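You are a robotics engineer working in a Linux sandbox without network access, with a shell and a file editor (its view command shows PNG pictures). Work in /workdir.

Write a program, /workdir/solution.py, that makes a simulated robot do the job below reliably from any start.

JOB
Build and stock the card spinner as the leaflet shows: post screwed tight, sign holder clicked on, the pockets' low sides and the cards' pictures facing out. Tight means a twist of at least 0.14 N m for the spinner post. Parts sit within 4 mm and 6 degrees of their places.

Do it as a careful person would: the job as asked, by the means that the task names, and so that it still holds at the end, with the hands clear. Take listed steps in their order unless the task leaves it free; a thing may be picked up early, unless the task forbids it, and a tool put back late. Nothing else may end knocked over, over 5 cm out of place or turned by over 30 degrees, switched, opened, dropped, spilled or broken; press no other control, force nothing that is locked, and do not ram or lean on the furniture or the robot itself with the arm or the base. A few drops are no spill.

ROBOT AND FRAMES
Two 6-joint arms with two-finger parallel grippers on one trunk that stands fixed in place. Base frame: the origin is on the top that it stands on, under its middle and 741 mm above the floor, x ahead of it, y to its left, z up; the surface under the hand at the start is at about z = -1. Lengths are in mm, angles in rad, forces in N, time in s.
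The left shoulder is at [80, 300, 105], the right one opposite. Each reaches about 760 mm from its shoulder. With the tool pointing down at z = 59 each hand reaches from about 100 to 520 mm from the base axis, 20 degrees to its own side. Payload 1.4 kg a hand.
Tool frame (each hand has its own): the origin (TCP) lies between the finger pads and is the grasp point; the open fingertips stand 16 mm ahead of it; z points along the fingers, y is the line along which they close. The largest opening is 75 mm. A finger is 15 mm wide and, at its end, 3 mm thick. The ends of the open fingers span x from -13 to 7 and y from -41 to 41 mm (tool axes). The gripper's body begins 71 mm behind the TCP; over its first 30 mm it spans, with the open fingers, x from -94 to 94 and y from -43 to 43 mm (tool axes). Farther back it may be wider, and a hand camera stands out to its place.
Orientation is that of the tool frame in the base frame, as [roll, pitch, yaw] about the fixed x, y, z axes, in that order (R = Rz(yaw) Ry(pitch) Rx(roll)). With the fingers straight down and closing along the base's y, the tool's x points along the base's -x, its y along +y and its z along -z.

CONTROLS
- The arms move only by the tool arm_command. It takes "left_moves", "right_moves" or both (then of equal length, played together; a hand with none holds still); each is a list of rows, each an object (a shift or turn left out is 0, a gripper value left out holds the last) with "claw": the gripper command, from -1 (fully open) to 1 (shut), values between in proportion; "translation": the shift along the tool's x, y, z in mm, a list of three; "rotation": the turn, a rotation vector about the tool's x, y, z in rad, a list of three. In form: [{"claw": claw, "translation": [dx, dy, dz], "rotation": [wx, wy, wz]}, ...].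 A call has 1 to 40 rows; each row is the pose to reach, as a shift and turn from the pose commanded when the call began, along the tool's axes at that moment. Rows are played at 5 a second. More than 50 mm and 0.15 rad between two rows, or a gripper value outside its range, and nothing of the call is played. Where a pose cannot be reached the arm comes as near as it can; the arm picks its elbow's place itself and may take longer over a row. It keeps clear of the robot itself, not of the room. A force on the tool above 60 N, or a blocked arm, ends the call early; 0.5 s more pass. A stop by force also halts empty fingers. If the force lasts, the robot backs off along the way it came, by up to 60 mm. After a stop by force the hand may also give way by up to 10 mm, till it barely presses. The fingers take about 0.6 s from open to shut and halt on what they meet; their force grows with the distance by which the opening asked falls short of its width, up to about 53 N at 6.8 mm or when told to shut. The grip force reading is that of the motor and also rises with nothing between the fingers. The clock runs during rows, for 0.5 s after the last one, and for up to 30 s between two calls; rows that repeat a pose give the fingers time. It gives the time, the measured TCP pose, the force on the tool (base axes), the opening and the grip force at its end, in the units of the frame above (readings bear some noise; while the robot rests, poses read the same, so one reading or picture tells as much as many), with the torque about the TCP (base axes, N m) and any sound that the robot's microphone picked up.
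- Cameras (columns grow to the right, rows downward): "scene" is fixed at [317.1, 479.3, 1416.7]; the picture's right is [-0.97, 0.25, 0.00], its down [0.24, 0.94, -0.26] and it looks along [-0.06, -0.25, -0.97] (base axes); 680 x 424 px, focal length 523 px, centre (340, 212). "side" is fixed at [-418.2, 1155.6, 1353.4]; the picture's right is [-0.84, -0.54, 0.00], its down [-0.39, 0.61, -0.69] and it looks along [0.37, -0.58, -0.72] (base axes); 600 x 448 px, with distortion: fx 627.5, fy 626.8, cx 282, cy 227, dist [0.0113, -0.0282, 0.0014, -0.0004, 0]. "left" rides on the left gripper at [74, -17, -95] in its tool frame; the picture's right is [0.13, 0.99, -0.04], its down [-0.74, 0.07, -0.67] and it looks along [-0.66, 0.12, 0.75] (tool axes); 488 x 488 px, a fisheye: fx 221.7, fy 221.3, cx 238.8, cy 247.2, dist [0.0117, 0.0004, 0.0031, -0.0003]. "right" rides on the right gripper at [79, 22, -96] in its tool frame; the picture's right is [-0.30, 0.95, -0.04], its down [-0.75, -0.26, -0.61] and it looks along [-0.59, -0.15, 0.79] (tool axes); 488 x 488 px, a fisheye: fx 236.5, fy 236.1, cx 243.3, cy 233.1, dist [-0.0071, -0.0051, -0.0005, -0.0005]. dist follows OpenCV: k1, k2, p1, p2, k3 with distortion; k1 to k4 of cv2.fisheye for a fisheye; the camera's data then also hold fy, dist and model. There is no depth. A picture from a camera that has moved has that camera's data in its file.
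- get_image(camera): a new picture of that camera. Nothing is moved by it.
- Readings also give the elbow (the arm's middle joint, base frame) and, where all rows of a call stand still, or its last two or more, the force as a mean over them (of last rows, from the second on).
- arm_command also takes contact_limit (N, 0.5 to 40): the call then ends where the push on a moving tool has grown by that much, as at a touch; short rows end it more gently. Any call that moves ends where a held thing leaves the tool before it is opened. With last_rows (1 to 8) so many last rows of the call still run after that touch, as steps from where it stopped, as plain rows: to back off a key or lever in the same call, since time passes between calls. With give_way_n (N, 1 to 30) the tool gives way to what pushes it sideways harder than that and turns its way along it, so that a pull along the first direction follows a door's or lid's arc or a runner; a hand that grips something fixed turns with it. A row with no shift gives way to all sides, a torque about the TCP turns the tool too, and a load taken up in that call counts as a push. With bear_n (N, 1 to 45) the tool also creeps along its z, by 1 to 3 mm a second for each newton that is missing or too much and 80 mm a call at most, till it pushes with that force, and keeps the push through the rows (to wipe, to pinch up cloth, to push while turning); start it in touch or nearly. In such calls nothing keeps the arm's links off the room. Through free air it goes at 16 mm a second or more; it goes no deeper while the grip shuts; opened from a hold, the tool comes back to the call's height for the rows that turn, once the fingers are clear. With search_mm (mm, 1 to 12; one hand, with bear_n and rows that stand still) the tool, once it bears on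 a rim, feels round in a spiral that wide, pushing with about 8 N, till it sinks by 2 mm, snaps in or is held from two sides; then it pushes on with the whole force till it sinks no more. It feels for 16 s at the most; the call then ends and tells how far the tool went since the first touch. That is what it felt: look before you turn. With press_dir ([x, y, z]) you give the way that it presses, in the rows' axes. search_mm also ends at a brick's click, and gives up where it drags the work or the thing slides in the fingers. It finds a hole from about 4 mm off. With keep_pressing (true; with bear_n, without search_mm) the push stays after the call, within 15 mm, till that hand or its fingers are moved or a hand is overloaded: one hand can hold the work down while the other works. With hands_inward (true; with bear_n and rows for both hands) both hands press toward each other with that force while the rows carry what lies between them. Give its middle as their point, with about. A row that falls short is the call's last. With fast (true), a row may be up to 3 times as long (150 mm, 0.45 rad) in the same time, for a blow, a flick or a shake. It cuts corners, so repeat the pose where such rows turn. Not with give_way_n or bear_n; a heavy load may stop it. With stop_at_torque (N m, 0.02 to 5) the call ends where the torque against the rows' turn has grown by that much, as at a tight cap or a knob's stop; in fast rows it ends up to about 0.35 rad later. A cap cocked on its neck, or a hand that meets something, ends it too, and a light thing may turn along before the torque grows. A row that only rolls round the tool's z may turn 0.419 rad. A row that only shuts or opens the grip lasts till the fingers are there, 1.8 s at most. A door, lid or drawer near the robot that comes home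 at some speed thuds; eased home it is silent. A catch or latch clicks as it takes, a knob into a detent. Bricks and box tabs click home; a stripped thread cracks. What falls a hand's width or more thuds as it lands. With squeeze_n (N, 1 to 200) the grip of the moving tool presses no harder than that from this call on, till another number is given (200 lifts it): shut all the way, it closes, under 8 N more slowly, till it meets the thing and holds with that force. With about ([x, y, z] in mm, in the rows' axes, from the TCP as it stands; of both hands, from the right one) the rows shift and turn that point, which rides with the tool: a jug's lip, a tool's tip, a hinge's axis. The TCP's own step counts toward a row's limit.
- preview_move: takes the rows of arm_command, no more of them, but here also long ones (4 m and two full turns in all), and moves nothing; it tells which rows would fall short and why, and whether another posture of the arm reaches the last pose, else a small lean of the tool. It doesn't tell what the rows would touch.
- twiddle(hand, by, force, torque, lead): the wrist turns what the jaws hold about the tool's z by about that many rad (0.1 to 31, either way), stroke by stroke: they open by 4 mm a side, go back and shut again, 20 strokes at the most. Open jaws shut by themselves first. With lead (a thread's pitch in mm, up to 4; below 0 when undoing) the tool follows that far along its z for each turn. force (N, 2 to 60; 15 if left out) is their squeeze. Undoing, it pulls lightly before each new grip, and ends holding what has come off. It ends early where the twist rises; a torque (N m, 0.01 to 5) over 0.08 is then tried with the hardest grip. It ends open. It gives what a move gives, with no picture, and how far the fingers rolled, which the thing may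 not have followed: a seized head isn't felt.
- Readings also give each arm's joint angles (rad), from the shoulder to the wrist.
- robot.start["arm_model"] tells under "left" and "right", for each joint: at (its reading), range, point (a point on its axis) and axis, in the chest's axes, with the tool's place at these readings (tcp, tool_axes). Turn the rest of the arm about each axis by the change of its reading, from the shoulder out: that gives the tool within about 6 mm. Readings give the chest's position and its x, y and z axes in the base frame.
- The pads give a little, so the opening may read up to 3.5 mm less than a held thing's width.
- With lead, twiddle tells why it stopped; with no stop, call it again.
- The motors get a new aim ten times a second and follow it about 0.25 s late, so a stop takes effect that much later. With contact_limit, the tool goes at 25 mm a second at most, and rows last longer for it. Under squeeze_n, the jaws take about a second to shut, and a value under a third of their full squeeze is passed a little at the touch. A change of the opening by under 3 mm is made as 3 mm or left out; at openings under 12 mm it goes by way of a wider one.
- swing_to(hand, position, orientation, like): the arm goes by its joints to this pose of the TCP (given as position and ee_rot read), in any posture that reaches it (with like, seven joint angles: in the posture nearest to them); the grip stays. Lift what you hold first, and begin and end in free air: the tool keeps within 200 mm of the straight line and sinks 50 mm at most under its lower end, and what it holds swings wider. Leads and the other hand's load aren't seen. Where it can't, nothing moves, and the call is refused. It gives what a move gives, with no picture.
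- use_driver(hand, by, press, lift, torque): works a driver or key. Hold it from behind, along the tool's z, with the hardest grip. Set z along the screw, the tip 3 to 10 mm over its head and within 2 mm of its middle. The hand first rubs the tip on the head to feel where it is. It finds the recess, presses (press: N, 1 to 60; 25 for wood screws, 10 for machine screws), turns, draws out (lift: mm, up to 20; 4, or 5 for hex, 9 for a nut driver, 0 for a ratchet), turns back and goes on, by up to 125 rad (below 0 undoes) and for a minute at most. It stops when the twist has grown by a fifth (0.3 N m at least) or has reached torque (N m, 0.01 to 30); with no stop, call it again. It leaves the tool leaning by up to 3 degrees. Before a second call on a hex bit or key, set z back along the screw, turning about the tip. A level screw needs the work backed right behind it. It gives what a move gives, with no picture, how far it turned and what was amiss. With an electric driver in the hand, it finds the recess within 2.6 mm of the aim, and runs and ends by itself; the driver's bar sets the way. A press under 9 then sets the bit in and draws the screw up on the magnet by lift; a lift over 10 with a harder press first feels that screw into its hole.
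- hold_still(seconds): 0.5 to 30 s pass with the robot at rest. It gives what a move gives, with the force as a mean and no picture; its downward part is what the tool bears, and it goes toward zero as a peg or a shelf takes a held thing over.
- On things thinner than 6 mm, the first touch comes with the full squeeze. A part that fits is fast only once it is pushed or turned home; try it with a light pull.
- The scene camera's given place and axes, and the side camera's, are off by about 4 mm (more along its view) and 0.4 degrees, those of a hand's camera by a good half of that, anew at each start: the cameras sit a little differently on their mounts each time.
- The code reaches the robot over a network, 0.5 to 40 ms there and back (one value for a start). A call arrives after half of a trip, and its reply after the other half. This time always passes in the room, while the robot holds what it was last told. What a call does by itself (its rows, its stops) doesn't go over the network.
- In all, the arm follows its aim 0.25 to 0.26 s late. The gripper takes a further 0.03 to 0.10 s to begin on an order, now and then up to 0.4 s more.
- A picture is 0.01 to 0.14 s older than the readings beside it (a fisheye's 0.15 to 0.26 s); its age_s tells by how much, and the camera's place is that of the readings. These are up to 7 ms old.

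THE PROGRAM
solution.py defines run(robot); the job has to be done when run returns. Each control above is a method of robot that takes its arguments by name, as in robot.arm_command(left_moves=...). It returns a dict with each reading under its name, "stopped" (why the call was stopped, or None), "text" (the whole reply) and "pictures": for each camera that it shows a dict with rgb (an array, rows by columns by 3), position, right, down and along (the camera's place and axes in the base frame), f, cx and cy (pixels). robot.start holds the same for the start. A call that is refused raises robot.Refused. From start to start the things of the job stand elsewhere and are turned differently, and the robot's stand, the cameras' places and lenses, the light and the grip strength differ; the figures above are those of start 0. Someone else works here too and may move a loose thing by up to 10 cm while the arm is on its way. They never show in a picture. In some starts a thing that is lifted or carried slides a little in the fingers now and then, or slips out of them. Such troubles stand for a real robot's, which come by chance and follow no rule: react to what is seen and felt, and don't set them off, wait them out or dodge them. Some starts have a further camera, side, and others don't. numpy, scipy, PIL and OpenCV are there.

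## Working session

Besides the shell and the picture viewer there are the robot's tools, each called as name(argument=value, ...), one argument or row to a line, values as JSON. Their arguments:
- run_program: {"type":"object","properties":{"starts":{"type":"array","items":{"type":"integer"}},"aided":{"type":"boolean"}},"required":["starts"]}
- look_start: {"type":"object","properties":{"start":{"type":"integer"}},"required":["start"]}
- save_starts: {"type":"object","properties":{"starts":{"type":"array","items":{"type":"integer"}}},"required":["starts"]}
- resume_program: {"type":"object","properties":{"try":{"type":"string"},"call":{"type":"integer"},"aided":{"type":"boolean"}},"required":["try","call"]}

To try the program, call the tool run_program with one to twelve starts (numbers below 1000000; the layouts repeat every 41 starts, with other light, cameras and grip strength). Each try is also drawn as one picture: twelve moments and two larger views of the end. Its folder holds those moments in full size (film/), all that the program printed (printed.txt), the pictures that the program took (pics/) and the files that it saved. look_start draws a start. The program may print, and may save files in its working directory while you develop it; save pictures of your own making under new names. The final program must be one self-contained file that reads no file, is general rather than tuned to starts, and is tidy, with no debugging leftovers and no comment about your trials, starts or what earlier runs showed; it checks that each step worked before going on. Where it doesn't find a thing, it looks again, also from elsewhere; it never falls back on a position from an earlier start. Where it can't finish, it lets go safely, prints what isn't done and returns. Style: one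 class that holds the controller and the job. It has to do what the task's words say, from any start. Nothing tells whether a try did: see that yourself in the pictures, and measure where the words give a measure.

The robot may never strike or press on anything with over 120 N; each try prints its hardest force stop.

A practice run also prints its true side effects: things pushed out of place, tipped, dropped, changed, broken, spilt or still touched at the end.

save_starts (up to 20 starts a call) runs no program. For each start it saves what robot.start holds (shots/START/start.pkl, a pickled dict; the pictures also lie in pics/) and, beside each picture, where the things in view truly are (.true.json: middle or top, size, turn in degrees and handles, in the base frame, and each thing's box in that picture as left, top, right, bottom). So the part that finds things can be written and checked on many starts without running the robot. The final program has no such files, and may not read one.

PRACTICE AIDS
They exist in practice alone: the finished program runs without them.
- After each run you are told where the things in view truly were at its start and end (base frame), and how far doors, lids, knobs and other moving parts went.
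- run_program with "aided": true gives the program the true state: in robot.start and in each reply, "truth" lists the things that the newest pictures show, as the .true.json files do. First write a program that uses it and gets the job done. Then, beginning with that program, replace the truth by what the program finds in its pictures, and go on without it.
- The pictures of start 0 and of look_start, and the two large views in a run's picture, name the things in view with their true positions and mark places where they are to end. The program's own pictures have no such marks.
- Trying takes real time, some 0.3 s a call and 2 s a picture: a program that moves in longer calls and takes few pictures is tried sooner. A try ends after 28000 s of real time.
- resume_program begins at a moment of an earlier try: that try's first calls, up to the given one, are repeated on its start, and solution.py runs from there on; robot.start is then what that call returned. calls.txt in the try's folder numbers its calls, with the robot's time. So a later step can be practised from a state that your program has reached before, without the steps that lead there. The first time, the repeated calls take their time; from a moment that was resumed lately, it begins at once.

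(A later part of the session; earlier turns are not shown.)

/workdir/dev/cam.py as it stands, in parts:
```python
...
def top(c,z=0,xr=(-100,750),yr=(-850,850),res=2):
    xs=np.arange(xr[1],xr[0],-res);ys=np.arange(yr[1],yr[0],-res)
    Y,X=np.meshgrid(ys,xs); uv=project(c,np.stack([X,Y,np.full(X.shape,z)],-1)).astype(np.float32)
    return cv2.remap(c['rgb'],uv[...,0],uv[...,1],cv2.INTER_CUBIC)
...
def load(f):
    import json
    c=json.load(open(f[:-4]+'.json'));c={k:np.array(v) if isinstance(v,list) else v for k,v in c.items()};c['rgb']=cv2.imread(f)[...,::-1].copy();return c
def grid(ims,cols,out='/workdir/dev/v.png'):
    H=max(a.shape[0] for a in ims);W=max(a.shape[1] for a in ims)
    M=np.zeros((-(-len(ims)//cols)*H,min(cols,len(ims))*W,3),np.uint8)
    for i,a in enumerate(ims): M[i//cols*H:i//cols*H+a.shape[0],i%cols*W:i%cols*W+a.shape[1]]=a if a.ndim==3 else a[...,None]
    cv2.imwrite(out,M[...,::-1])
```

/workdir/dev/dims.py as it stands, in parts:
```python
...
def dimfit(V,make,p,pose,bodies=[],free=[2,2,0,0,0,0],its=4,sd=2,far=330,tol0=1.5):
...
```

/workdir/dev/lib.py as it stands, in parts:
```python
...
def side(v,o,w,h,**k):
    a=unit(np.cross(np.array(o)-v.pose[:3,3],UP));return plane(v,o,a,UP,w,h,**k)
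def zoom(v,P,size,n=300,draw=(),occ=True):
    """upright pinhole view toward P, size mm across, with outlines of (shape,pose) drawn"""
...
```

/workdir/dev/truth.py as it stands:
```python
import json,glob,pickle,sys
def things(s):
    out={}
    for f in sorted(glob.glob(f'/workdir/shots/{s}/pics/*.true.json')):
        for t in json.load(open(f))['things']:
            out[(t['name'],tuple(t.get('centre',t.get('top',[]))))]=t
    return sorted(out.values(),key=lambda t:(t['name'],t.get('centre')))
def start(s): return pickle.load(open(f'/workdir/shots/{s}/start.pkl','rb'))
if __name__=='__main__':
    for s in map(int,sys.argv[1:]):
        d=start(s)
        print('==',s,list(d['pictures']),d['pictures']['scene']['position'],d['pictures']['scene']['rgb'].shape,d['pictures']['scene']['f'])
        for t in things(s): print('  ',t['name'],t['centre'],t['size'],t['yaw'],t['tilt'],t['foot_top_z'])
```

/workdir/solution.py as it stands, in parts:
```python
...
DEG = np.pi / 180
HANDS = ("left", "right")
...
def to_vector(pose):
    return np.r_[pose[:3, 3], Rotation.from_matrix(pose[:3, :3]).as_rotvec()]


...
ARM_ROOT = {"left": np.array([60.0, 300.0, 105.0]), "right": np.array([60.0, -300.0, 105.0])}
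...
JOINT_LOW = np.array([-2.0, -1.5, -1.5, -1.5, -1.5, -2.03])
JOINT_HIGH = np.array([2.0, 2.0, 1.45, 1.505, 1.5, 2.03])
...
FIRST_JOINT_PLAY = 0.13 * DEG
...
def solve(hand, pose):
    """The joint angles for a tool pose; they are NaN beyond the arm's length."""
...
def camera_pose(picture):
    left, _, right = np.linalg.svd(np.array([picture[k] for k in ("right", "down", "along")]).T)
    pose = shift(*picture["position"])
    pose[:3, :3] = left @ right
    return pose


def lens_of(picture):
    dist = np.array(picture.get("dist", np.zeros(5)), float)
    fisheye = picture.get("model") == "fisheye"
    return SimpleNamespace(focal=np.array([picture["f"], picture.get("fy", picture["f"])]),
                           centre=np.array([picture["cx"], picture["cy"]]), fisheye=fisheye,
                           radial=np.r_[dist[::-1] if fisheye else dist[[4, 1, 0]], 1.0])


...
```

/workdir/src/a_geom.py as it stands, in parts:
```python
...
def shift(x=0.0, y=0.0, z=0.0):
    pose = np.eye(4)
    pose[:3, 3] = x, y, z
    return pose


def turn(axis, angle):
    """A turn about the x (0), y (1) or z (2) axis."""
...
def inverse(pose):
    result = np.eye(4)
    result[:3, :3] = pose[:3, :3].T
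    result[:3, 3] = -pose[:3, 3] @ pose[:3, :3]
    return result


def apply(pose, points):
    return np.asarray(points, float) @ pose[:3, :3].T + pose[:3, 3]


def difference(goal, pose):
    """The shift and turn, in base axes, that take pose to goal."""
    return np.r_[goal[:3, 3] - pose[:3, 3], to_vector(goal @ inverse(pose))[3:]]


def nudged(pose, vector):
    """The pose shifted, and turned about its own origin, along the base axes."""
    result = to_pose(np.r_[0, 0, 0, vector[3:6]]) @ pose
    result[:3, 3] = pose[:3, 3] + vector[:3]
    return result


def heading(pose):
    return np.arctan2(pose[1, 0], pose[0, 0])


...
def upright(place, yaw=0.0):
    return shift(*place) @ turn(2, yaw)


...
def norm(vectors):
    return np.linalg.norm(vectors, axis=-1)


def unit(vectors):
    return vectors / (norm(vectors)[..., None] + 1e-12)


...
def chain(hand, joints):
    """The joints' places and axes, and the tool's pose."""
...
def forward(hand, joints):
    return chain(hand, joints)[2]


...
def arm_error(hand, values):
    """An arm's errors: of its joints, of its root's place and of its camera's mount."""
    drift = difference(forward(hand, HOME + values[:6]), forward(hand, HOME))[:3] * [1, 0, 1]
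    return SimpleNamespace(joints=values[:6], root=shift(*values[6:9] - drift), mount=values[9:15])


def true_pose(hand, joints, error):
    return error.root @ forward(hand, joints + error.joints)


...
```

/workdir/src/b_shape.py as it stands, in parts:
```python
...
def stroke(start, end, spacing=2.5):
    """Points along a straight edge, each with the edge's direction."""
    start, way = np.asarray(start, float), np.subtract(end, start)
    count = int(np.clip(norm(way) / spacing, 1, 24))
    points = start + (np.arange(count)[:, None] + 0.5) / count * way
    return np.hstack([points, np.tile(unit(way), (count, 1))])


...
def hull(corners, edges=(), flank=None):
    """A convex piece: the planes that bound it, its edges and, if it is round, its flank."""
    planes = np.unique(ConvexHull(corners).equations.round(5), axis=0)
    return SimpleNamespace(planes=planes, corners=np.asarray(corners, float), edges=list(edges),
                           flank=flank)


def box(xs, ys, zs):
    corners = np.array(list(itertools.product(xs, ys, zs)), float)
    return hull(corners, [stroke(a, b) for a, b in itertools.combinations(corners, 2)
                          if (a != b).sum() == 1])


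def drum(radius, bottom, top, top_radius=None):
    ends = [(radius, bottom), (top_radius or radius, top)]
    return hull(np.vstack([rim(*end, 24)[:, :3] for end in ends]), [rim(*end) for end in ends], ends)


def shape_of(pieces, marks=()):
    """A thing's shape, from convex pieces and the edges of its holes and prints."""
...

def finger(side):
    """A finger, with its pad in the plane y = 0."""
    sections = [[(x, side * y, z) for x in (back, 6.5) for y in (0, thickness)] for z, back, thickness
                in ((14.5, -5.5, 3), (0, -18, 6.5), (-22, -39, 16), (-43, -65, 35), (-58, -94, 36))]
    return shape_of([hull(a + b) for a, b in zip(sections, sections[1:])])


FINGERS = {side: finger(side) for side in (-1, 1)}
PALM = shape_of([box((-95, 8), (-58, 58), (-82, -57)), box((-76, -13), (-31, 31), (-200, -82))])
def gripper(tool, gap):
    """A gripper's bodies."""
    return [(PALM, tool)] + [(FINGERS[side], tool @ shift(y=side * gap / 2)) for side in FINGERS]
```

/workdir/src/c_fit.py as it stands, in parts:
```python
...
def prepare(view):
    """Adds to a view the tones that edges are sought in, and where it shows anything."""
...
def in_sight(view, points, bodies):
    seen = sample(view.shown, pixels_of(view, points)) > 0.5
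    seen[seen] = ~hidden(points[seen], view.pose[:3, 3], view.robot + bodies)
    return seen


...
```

View /workdir/dev/v.png

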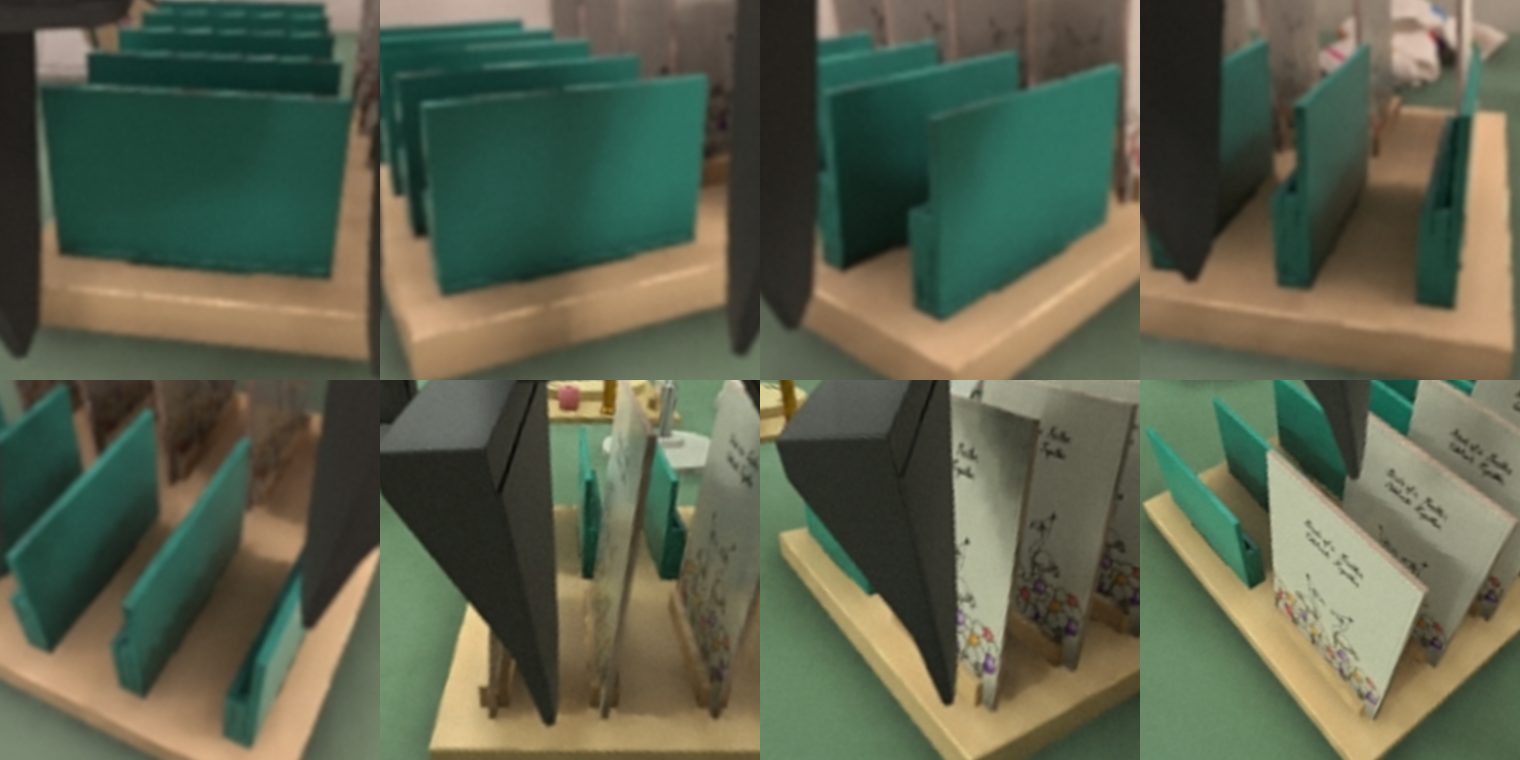

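```bash
cd /workdir/dev && cat > t9.py <<'E'
from dims import *
V=pickle.load(open('v006.pkl','rb'));L=[v for v in V if v.hand=='left'];R=[v for v in V if v.hand=='right']
def pocket(w,t,b,H,h,f,e):
    return shape_of([box((-t,-b),(-w,w),(0,H)),box((-b,t),(-w,w),(0,h))],[stroke((f,-e,h),(f,e,h))]+[stroke((f,s*e,h),(-b,s*e,h)) for s in(-1,1)])
p=dict(w=48.5,t=6.5,b=3.3,H=63,h=30,f=3.3,e=45.5)
card=lambda w,t,H:shape_of([box((-t,t),(-w,w),(0,H))]);c=dict(w=43.5,t=1.6,H=119)
P=[(pocket(**p),upright([x,-56.5,12.7])) for x in (241,287,334,380,427)]
C=[(card(**c),upright([x-4.2,-170,12.7])@turn(1,.07)) for x in (245,291,338,384,431)]
for k in range(5): 
    P[k]=(P[k][0],fit(L,*P[k],[2,2,1,0,0,.02,0],P[:k]+P[k+1:]+C).pose);C[k]=(C[k][0],fit(R,*C[k],[2,3,1,0,.02,.02,0],C[:k]+C[k+1:]+P).pose)
for k in range(3): P[k]=dimfit(L,pocket,p,P[k][1],P[:k]+P[k+1:]+C,free=[2,2,2,0,.02,.03])
for k in range(2): C[k]=dimfit(R,card,c,C[k][1],C[:k]+C[k+1:]+P,free=[2,2,2,0,.02,.03])
def oval(a,b,z,x):
    t=np.linspace(0,2*np.pi,60,endpoint=False);return np.c_[x+0*t,a*np.cos(t),z+b*np.sin(t),unit(np.c_[0*t,-a*np.sin(t),b*np.cos(t)])]
def sign(a,b,z,a2,b2,r,h,t):
    E=[oval(a,b,z,s*t) for s in(-1,1)]
    return shape_of([hull(np.vstack(E)[::3,:3],E),drum(r,0,h)],[oval(a2,b2,z,s*t) for s in(-1,1)])
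S=dimfit(L,sign,dict(a=37,b=21,z=42,a2=33,b2=18,r=4.2,h=24,t=1.6),upright([396,325.5,4.7],-4*DEG),free=[2,2,0,0,0,.1])
import truth,json
for s in range(0,60):
    for t in truth.things(s):
        if t['name'] not in('card pocket','oval sign','sign holder','sleeved greeting','spinner foot','spinner post','spinner turntable','thrust bearing') and s<12: print(s,t['name'],t['centre'],t['size'],t['yaw'],t['foot_top_z'])
grid([zoom(V[25],[260,-40,40],130,380,P+C),zoom(V[26],[280,-30,40],130,380,P+C),zoom(V[37],[260,-150,60],200,380,P+C),zoom(V[14],[396,325,35],90,380,[S])],4)
E
python3 t9.py
```

```text
[239.17 -56.95  13.6 ] [-0.01  1.44  0.03] share 0.40 w=47.9 t=5.7 b=5.5 H=64.4 h=32.5 f=4.5 e=45.2?
[285.26 -57.04  12.92] [-0.    0.66 -0.64] share 0.47 w=47.7 t=5.7 b=1.4 H=61.7 h=33.6? f=5.6? e=45.0?
[330.34 -57.35  13.01] [ 0.01  4.94 -0.69] share 0.37 w=47.9 t=5.1 b=5.2 H=61.5 h=33.6 f=4.2? e=45.1?
[ 239.2  -170.81   13.86] [ 0.    3.21 -0.17] share 0.44 w=43.9 t=1.5 H=122.3?
[ 283.29 -171.36   14.93] [ 0.06  3.97 -1.36] share 0.46 w=44.6? t=0.1 H=122.3?
[395.83 325.08   4.7 ] [ 0.    0.   -4.12] share 0.47 a=36.8 b=21.0 z=41.4 a2=31.6 b2=21.4 r=3.9 h=26.7? t=3.1
1 turntable board [366.0, 433.0, 8.0] [281.0, 229.0, 24.0] -98.0 [-4.0, 20.0]
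2 turntable board [300.0, 396.0, 5.0] [288.0, 235.0, 25.0] -89.0 [-7.0, 17.0]
4 turntable board [362.0, 271.0, 10.0] [249.0, 203.0, 21.0] -99.0 [0.0, 21.0]Traceback (most recent call last):
  File "/workdir/dev/t9.py", line 22, in <module>
    if t['name'] not in('card pocket','oval sign','sign holder','sleeved greeting','spinner foot','spinner post','spinner turntable','thrust bearing') and s<12: print(s,t['name'],t['centre'],t['size'],t['yaw'],t['foot_top_z'])
                                                                                                                                                                                               ~^^^^^^^^
KeyError: 'size'
```

View /workdir/dev/v.png

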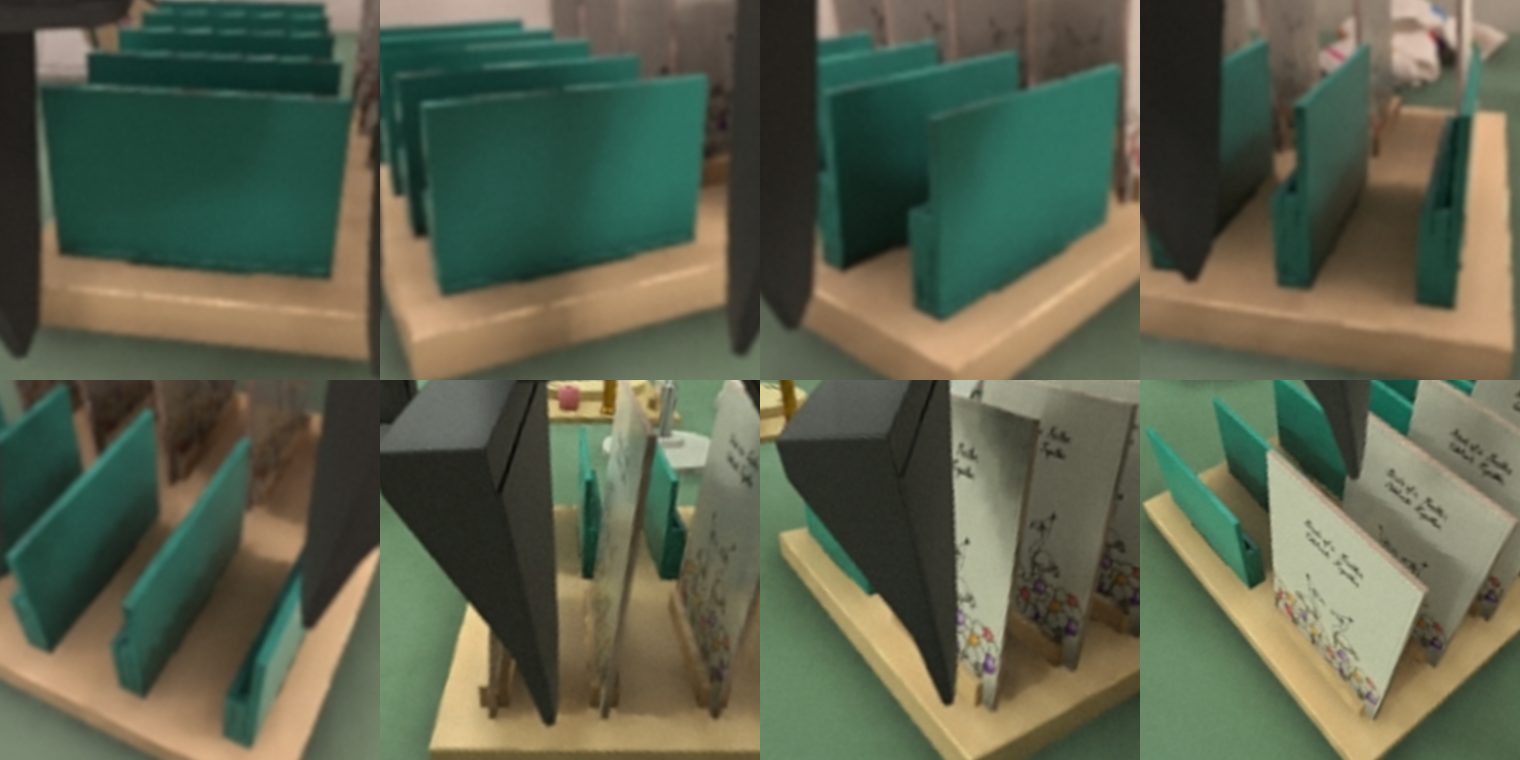

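```bash
cd /workdir/dev && rm v.png; cat > t10.py <<'E'
from lib import *
import truth,cam
R=[]
for s in range(41):
    T=truth.things(s);P=[t for t in T if t['name']=='card pocket'];C=[t for t in T if t['name']=='sleeved greeting'];tt=[t for t in T if t['name']=='spinner turntable']
    for t in T:
        if ('rack' in t['name'] or 'leaf' in t['name']) and 'size' in t and s%3==0: print(s,t['name'],t['centre'],t['size'],t['yaw'],t['foot_top_z'],tt[0]['size'][0],np.mean([t['centre'] for t in P],0) if len(P)==5 else '')
    if len(P)==5 and len(C)==5 and tt:
        k=tt[0]['size'][0]/201;p=np.array([t['centre'] for t in P]);c=np.array([t['centre'] for t in C]);d=p[4]-p[0];F=upright(p.mean(0),np.arctan2(d[1],d[0]))
        R.append(np.r_[k,heading(F)/DEG,norm(d)/4/k,apply(inverse(F),c)[:,0]/k-np.arange(-2,3)*46.4,apply(inverse(F),c.mean(0))[1:]/k,P[0]['size'][0]/k,C[0]['size'][2]/k,max(t['tilt'] for t in P),min(t['tilt'] for t in C)])
R=np.array(R);print(len(R),R.mean(0),R.std(0),R.min(0),R.max(0),sep='\n')
ims=[]
for s in (15,17,36,10,12,8):
    im=cam.top(truth.start(s)['pictures']['scene'],0,(-150,850),(-1000,1000),4).copy()
    for y in range(-1000,1000,200):
        for x in range(0,900,200): cv2.circle(im,((1000-y)//4,(850-x)//4),2 if x==y==0 else 1,(255,0,0),-1)
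    ims.append(im)
grid(ims,3)
E
python3 t10.py
```

```text
27 pocket rack [353.0, -204.0, 8.0] [204.0, 204.0, 26.0] -77.0 [-5.0, 21.0] 176.0 [ 342.2 -157.2   33. ]
36 card spinner leaflet [492.0, 322.0, 124.0] [420.0, 193.0, 265.0] -80.0 [-8.0, 257.0] 190.0 [247.  170.8  33. ]
41
[   0.94    0.07   46.59   -1.32   -1.13   -0.73   -0.51   -0.64 -113.29   33.12   97.27  119.56    0.      3.56]
[0.04 9.07 0.12 3.45 3.44 3.57 3.43 3.43 0.42 0.43 0.26 0.35 0.   0.73]
[   0.87  -18.53   46.33   -5.26   -5.01   -4.82   -4.57   -4.43 -114.89   32.28   96.82  118.87    0.      0.  ]
[   1.01   15.81   46.86    4.      4.17    4.26    4.36    4.42 -112.73   33.88   97.95  120.21    0.      4.  ]
```

View /workdir/dev/v.png

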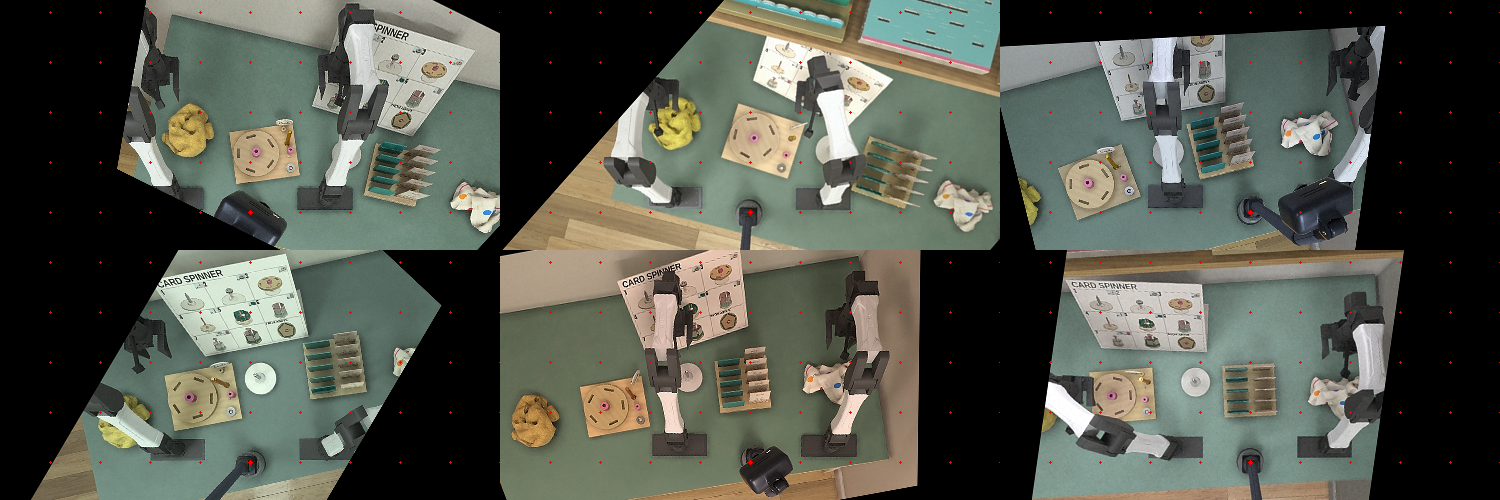

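```bash
cd /workdir && cat >> src/b_shape.py <<'E'


def finger_balls():
    """Balls that fill the finger on the tool's +y side."""
    balls = []
    for z in (13, 9, 4, -2, -9, -17, -27, -38, -48):
        back, thickness = (np.interp(-z, -FINGER[:, 0], FINGER[:, i]) for i in (1, 2))
        radius = thickness / 2
        balls += [(x, radius, z, radius) for x in np.linspace(back + radius, 6.5 - radius, 4)]
    return np.array(balls)


FINGER_BALLS = finger_balls()
PALM_BALLS = np.array([(x, y, -70, 17) for x in (-80, -55, -30, -7) for y in (-45, -22, 0, 22, 45)]
                      + [(-44, 0, -110, 36), (-44, 0, -150, 36), (-80, 0, -95, 22), (5, 0, -115, 18),
                         (45, 0, -115, 22), (84, -18, -105, 24), (84, 18, -105, 24)])


def arm_balls(hand, joints, gap):
    """Balls that fill an arm: their middles and radii."""
    places, axes, tool = chain(hand, joints)
    fingers = FINGER_BALLS + [0, gap / 2, 0, 0]
    balls = np.vstack([PALM_BALLS, fingers, fingers * [1, -1, 1, 1]])
    links = np.vstack([np.linspace(places[1], places[2], 5), np.linspace(places[2], places[3], 6)[1:],
                       places[4], places[4] + 55 * axes[4]])
    return np.vstack([links, apply(tool, balls[:, :3])]), np.r_[[46] * len(links), balls[:, 3]]


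LINK = shape_of([box((-40, 295), (-42, 42), (-42, 70))])
WRIST_LINK = shape_of([box((-40, 110), (-42, 42), (-40, 100))])
PEDESTAL = shape_of([box((-50, 55), (-55, 55), (-120, 40)), box((-45, 45), (-105, 105), (-120, -83))])


def arm_bodies(hand, joints, gap, root):
    """An arm's bodies, as they hide things from a camera."""
    places, axes, tool = chain(hand, joints)
    bodies = gripper(tool, gap) + [(PEDESTAL, shift(*places[0]))]
    for i, shape in ((1, LINK), (2, LINK), (3, WRIST_LINK)):
        pose, way = shift(*places[i]), unit(places[i + 1] - places[i])
        pose[:3, :3] = np.transpose([way, axes[i], np.cross(way, axes[i])])
        bodies.append((shape, pose))
    return [(shape, root @ pose) for shape, pose in bodies]
E
python3 - <<'E'
s=open('/workdir/src/b_shape.py').read()
a=s.index('def finger(side)');b=s.index('FINGERS = ')
s=s[:a]+'''# A finger's sections: their z, how far they reach back along x, and their thickness.
FINGER = np.array([(14.5, -5.5, 3), (0, -18, 6.5), (-22, -39, 16), (-43, -65, 35), (-58, -94, 36)])


def finger(side):
    """A finger, with its pad in the plane y = 0."""
    sections = [[(x, side * y, z) for x in (back, 6.5) for y in (0, thickness)]
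                for z, back, thickness in FINGER]
    return shape_of([hull(a + b) for a, b in zip(sections, sections[1:])])


'''+s[b:]
open('/workdir/src/b_shape.py','w').write(s)
E
cd dev && cat > design.py <<'E'
from lib import *
rng=np.random.default_rng(0)
V=pickle.load(open('v006.pkl','rb'));v0=V[0];M=inverse(v0.tool)@v0.pose
G=np.array([(x,y,20) for x in (130,250,370,490) for y in np.arange(-100,701,100)],float)
C=[]
def jac(q,cam=True):
    f=lambda e:true_pose('left',q,arm_error('left',e))@(nudged(M,e[9:]) if cam else np.eye(4))
    return np.array([difference(f(1e-4*e),f(0*e))/1e-4 for e in np.eye(15)]).T
while len(C)<500:
    q=rng.uniform([-1.2,-.6,-.9,.6,-.9,-1.7],[.2,.7,.7,1.45,.9,1.7]).round(1);c,r=arm_balls('left',q,75);c=c[2:];r=r[2:]+12
    if (c[:,2]-r).min()<160 or (c[:,0]+r-.3*np.minimum(c[:,2],400)).max()>345 or (c[:,1]+r).max()>372 or (c[:,1]-r).min()<-20 or (norm(c[:,:2])-r).min()<110: continue
    T=forward('left',q);v=SimpleNamespace(**vars(v0));v.pose=T@M;v.robot=arm_bodies('left',q,75,np.eye(4))
    if v.pose[2,3]>400 or T[2,2]>-.6 or norm(v.pose[:2,3]-ARM_ROOT['left'][:2])<140: continue
    vis=in_sight(v,G,[])*np.minimum(1,(380/norm(G-v.pose[:3,3]))**2)
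    if vis.sum()>9: C.append((q,vis,jac(q)/np.array([.5]*3+[.08*DEG]*3)[:,None]))
sp=np.r_[np.array([.01,.4,.5,3,2,2])*DEG,30,30,30,2,2,4,[.2*DEG]*3]
def score(I):
    S=np.linalg.inv(sum(C[i][2].T@C[i][2] for i in I)+np.diag(sp**-2.));sd=np.sqrt(np.diag(S));cov=sum(C[i][1] for i in I)
    return sd[9:12].sum()+sd[1:6].sum()/DEG+8*np.mean(1/(cov+.3)),sd,cov
I=list(range(9))
for it in range(6):
    for k in range(9): I[k]=min(range(len(C)),key=lambda j:score(I[:k]+[j]+I[k+1:])[0]+(j in I[:k]+I[k+1:]))
s,sd,cov=score(I);print(s,sd[:6]/DEG,sd[9:12]);print(cov.reshape(4,-1))
Q=[C[i][0] for i in I];O=min(itertools.permutations(range(9)),key=lambda o:sum(abs(Q[a]-Q[b]).max() for a,b in zip(o,o[1:])))
for i in O: print(tuple(Q[i].tolist()),forward('left',Q[i])[:3,3].round())
for q in ([0,-.3,.1,1.3,0,0],[-.1,-.45,.1,1.35,0,0]):
  c,r=arm_balls('left',np.array(q),75);print((c-r[:,None])[2:].min(0),(c+r[:,None]).max(0),forward('left',q)[:3,3],(forward('left',q)@M)[:3,3])
E
time python3 design.py
```

```text
3.8338859017138716 [0.01 0.12 0.24 0.2  0.03 0.2 ] [0.22 0.45 0.32]
[[2.89 3.66 3.84 3.   3.94 5.51 2.85 2.29 1.66]
 [4.08 4.86 5.   3.88 4.67 6.26 5.24 2.94 2.05]
 [3.73 4.48 5.75 4.68 5.46 5.18 4.25 3.83 2.26]
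 [3.05 3.62 3.79 5.72 5.25 4.45 3.48 2.58 2.02]]
(-0.7, 0.1, -0.4, 1.3, -0.2, 1.5) [367.  55. 289.]
(-0.6, -0.1, 0.2, 1.4, 0.6, 1.2) [331. 269. 214.]
(-0.0, -0.4, 0.3, 1.4, -0.6, -0.6) [233. 186. 233.]
(0.0, -0.5, 0.2, 1.4, -0.5, -1.1) [243. 186. 278.]
(-0.4, -0.2, 0.1, 1.3, -0.4, -1.1) [263. 104. 243.]
(-0.5, 0.2, -0.6, 1.4, -0.2, -1.1) [361.  54. 311.]
(-0.4, -0.1, 0.1, 1.4, 0.8, -1.0) [329. 288. 210.]
(-0.4, -0.2, 0.2, 1.4, 0.7, -1.2) [306. 278. 197.]
(-0.3, -0.1, 0.1, 1.4, 0.8, -1.5) [347. 304. 209.]
[-44.02 227.17 185.1 ] [358.76 372.83 510.69] [299.96 300.   230.57] [189.85 283.29 283.73]
[-80.36 204.52 177.86] [317.36 355.47 529.09] [266.51 279.28 257.11] [150.54 274.12 299.01]
real	0m15.435s
user	0m15.459s
sys	0m0.124s
```

```bash
cd /workdir && cat > src/n_ctrl.py <<'E'


# ---------------------------------------------------------------------------- the robot and its job

OPEN = 75.0
REST = np.array([0.0, -0.35, 0.1, 1.3, 0.0, 0.0])
MIRROR = {"left": np.ones(6), "right": np.array([-1.0, 1, 1, 1, -1, -1])}
# High postures of the left arm, between the arms' roots, from which it overlooks the top.
OVERLOOKS = np.array([(-0.6, -0.1, 0.2, 1.4, 0.6, 1.2), (-0.7, 0.1, -0.4, 1.3, -0.2, 1.5),
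                      (-0.4, -0.3, 0.4, 0.8, -0.3, 0.6), (0.0, -0.4, 0.3, 1.4, -0.6, -0.6),
                      (0.0, -0.5, 0.2, 1.4, -0.5, -1.1), (-0.4, -0.2, 0.1, 1.3, -0.4, -1.1),
                      (-0.5, 0.2, -0.6, 1.4, -0.2, -1.1), (-0.3, -0.1, 0.1, 1.4, 0.8, -1.5),
                      (-0.4, -0.2, 0.2, 1.4, 0.7, -0.9), REST])


class SpinnerJob:
    """Drives the arms, keeps track of the parts, and builds the spinner."""

    def __init__(self, robot):
        self.robot = robot
        self.arms = {hand: SimpleNamespace(error=arm_error(hand, np.zeros(15)), swing=None, held=None)
                     for hand in HANDS}
        self.note(robot.start)
        for arm in self.arms.values():
            arm.aim = arm.joints

    # ------------------------------------------------------------------------ moving

    def note(self, reply):
        """Takes over a reply's readings."""
        self.reply = reply
        for hand, arm in self.arms.items():
            arm.read = shift(*reply[hand + "_position"])
            arm.read[:3, :3] = Rotation.from_euler("xyz", reply[hand + "_ee_rot"]).as_matrix()
            arm.joints, arm.gap = solve(hand, arm.read), reply[hand + "_finger_gap"]
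            swing = arm.joints[0]
            arm.swing = np.clip(swing if arm.swing is None else arm.swing,
                                swing - FIRST_JOINT_PLAY, swing + FIRST_JOINT_PLAY)

    def sag(self, hand, joints):
        held = self.arms[hand].held
        return sag(hand, joints, held.kind.mass if held else 0.0)

    def bent(self, hand):
        """The joint angles with the play and sag that the motors do not see."""
        arm = self.arms[hand]
        return np.r_[arm.swing, arm.joints[1:]] + self.sag(hand, arm.joints)

    def tool(self, hand):
        """Where the tool truly is."""
        return true_pose(hand, self.bent(hand), self.arms[hand].error)

    def motors(self, hand, tool):
        """The motor angles at which the tool truly has a pose."""
        error = self.arms[hand].error
        joints = solve(hand, inverse(error.root) @ tool)
        return joints if np.isnan(joints[0]) else joints - error.joints - self.sag(hand, joints)

    def play(self, hand, aims, gap=None, **options):
        """Commands a series of motor angles; tells whether the arm followed to the end."""
        arm = self.arms[hand]
        for first in range(0, len(aims), 40):
            back, batch = inverse(forward(hand, arm.aim)), aims[first:first + 40]
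            vectors = [to_vector(back @ forward(hand, aim)).tolist() for aim in batch]
            claw = {} if gap is None else {"claw": float(1 - 2 * gap / OPEN)}
            rows = [{"translation": vector[:3], "rotation": vector[3:], **claw} for vector in vectors]
            self.note(self.robot.arm_command(**{hand + "_moves": rows}, **options))
            arm.aim = np.array(batch[-1])
            dev_call(self, hand, len(rows))  #D
            if self.reply["stopped"] or "out of reach" in self.reply["text"]:
                self.aim_afresh(hand)
                return False
        return True

    def aim_afresh(self, hand):
        """Makes the present pose the commanded one, from which later rows count."""
        arm = self.arms[hand]
        arm.aim = np.clip(arm.joints, JOINT_LOW, JOINT_HIGH)
        pose = forward(hand, arm.aim)
        angles = Rotation.from_matrix(pose[:3, :3]).as_euler("xyz")
        self.note(self.robot.swing_to(hand=hand, position=pose[:3, 3].tolist(),
                                      orientation=angles.tolist()))
        dev_call(self, hand, 0)  #D

    def follow(self, hand, postures, pace=1.0, **options):
        """Moves by the joints through postures, easing in and out."""
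        aims, start = [], self.arms[hand].aim
        for goal in postures:
            poses = [forward(hand, joints) for joints in np.linspace(start, goal, 9)]
            steps = np.array([difference(*pair) for pair in zip(poses, poses[1:])])
            rows = 8 * max(norm(steps[:, :3]).max() / 45, norm(steps[:, 3:]).max() / 0.135) / pace
            speeds = np.r_[0.4, 0.8, np.ones(max(int(rows) - 1, 0)), 0.6, 0.2]
            aims += [start + (goal - start) * part for part in speeds.cumsum() / speeds.sum()]
            start = goal
        return self.play(hand, aims, **options)

    # ------------------------------------------------------------------------ looking

    def look(self, hand):
        """A view through a hand's camera."""
        picture = self.robot.get_image(camera=hand)["pictures"][hand]
        view = SimpleNamespace(hand=hand, rgb=np.array(picture["rgb"]), lens=lens_of(picture),
                               mount=inverse(self.arms[hand].read) @ camera_pose(picture),
                               joints=self.bent(hand),
                               stance={each: (self.bent(each), self.arms[each].gap) for each in HANDS})
        dev_view(self, view)  #D
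        return self.situate(prepare(view))

    def situate(self, view):
        """Works out where a view was taken from, and where the arms were."""
        arm = self.arms[view.hand]
        arm.mount = nudged(view.mount, arm.error.mount)
        view.pose = true_pose(view.hand, view.joints, arm.error) @ arm.mount
        view.robot = []
        for hand, (joints, gap) in view.stance.items():
            error = self.arms[hand].error
            view.robot += arm_bodies(hand, joints + error.joints, gap, error.root)
        return view

    def calibrate(self, views):
        errors, agreeing = calibrate(views)
        for hand in HANDS:
            self.arms[hand].error = errors[hand]
            plog(hand, errors[hand].joints / DEG, errors[hand].root[:3, 3], errors[hand].mount[:3], agreeing)  #D
        for view in views:
            self.situate(view)

    def overlook(self):
        """Raises both hands and takes views of the whole top."""
        for hand, arm in self.arms.items():
            raised = solve(hand, nudged(arm.read, np.r_[0, 0, 45, -0.14 * chain(hand, arm.joints)[1][1]]))
            self.follow(hand, [np.minimum(raised, JOINT_HIGH), np.r_[arm.joints[0], REST[1:]]], gap=OPEN)
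        for hand in HANDS:
            self.follow(hand, [REST])
            self.aim_afresh(hand)
        views = []
        for hand in HANDS:
            for posture in OVERLOOKS:
                self.follow(hand, [posture * MIRROR[hand]])
                views.append(self.look(hand))
        return views
E
cat > src/y_dev.py <<'E'


import pickle, sys, traceback
np.set_printoptions(precision=2, suppress=True, linewidth=200)
DEV = SimpleNamespace(log=[], views=[], calls=0, truth={}, extra=[], n=0)
def plog(*a):
    with open('trace.txt', 'a') as f: print(*[round(float(x), 2) if isinstance(x, (float, np.floating)) else x for x in a], file=f)
def dev_call(self, h, n):
    d = self.reply; a = self.arms[h]; f = sys._getframe(1); names = []
    while f and len(names) < 3:
        if f.f_code.co_name not in ('play',): names.append(f.f_code.co_name)
        f = f.f_back
    ex = [l for l in d['text'].split('\n') if not l.startswith(('left_', 'right_', 'time_s', 'chest', 'left joints', 'right joints'))]
    tag = '<'.join(names[:2])
    plog(' ', DEV.calls, h[0], tag, n, self.tool(h)[:3, 3].round(1), 'lag', (a.read[:3, 3] - forward(h, a.aim)[:3, 3]).round(1), 'F', np.round(d[h + '_force']).astype(int), 'Tz', d[h + '_torque'][2], 'gap', d[h + '_finger_gap'], d[h + '_grip_force'], 't', d['time_s'], *ex)
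    DEV.log.append((tag, h, a.aim.copy(), a.joints.copy(), {k: v for k, v in d.items() if k not in ('pictures', 'truth')}))
def dev_view(self, v):
    v.call = DEV.calls; v.truth = DEV.truth; DEV.views.append(v)
class Spy:
    def __init__(self, robot): self.r = robot; self.start = robot.start; self.Refused = robot.Refused
    def __getattr__(self, name):
        def f(**k):
            r = getattr(self.r, name)(**k); DEV.calls += 1
            if name == 'get_image': DEV.truth = r.get('truth')
            return r
        return f
def dev_save(job):
    keep = ('hand', 'lens', 'mount', 'joints', 'stance', 'pose', 'call', 'truth')
    pickle.dump(dict(log=DEV.log, extra=DEV.extra, views=[{k: getattr(v, k) for k in keep} for v in DEV.views], err={h: a.error for h, a in job.arms.items()}), open('log.pkl', 'wb'))
def run(robot):
    job = SpinnerJob(Spy(robot))
    try: experiment(job)
    except Exception: plog(traceback.format_exc()); print(traceback.format_exc()[-400:])
    dev_save(job)
E
cat > build.sh <<'E'
#!/bin/bash
# build.sh experiment.py  -> dev build ; build.sh -> final build
cd /workdir
if [ -n "$1" ]; then cat src/[a-w]_*.py src/y_dev.py "$1" > solution.py; else cat src/[a-x]_*.py | grep -v '#D$' > solution.py; fi
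python3 -m py_compile solution.py
E
chmod +x build.sh; mkdir -p exp; cat > exp/e1.py <<'E'
def experiment(job):
    V = job.overlook(); job.calibrate(V)
    h = 'left'; a = job.arms[h]
    for T in (upright([300, 200, 200], -.3) @ turn(1, np.pi - .4), upright([280, 100, 200], -1.9) @ turn(1, np.pi - .6)):
        q = job.motors(h, T); back = job.motors(h, shift(z=8) @ T) - q; back += .012 * np.sign(back); bias = -.004 * np.sign(back)
        job.follow(h, [q + back])
        for k in range(5):
            job.play(h, [q + bias + back * s for s in (1, 1, .6, .3, .1, 0)])
            e = solve(h, inverse(a.error.root) @ T) - solve(h, inverse(a.error.root) @ job.tool(h))
            plog('ILC', k, difference(job.tool(h), T)[:3], e * 1000, bias * 1000, np.sign(back)); bias = bias + e * (1 if k < 2 else .7)
        q2 = job.motors(h, shift(z=-3) @ T); job.play(h, [a.aim + (q2 - q) * s for s in (.5, 1)]); plog('ILC down', difference(job.tool(h), T)[:3])
E
./build.sh exp/e1.py
```

```text
(no output)
```

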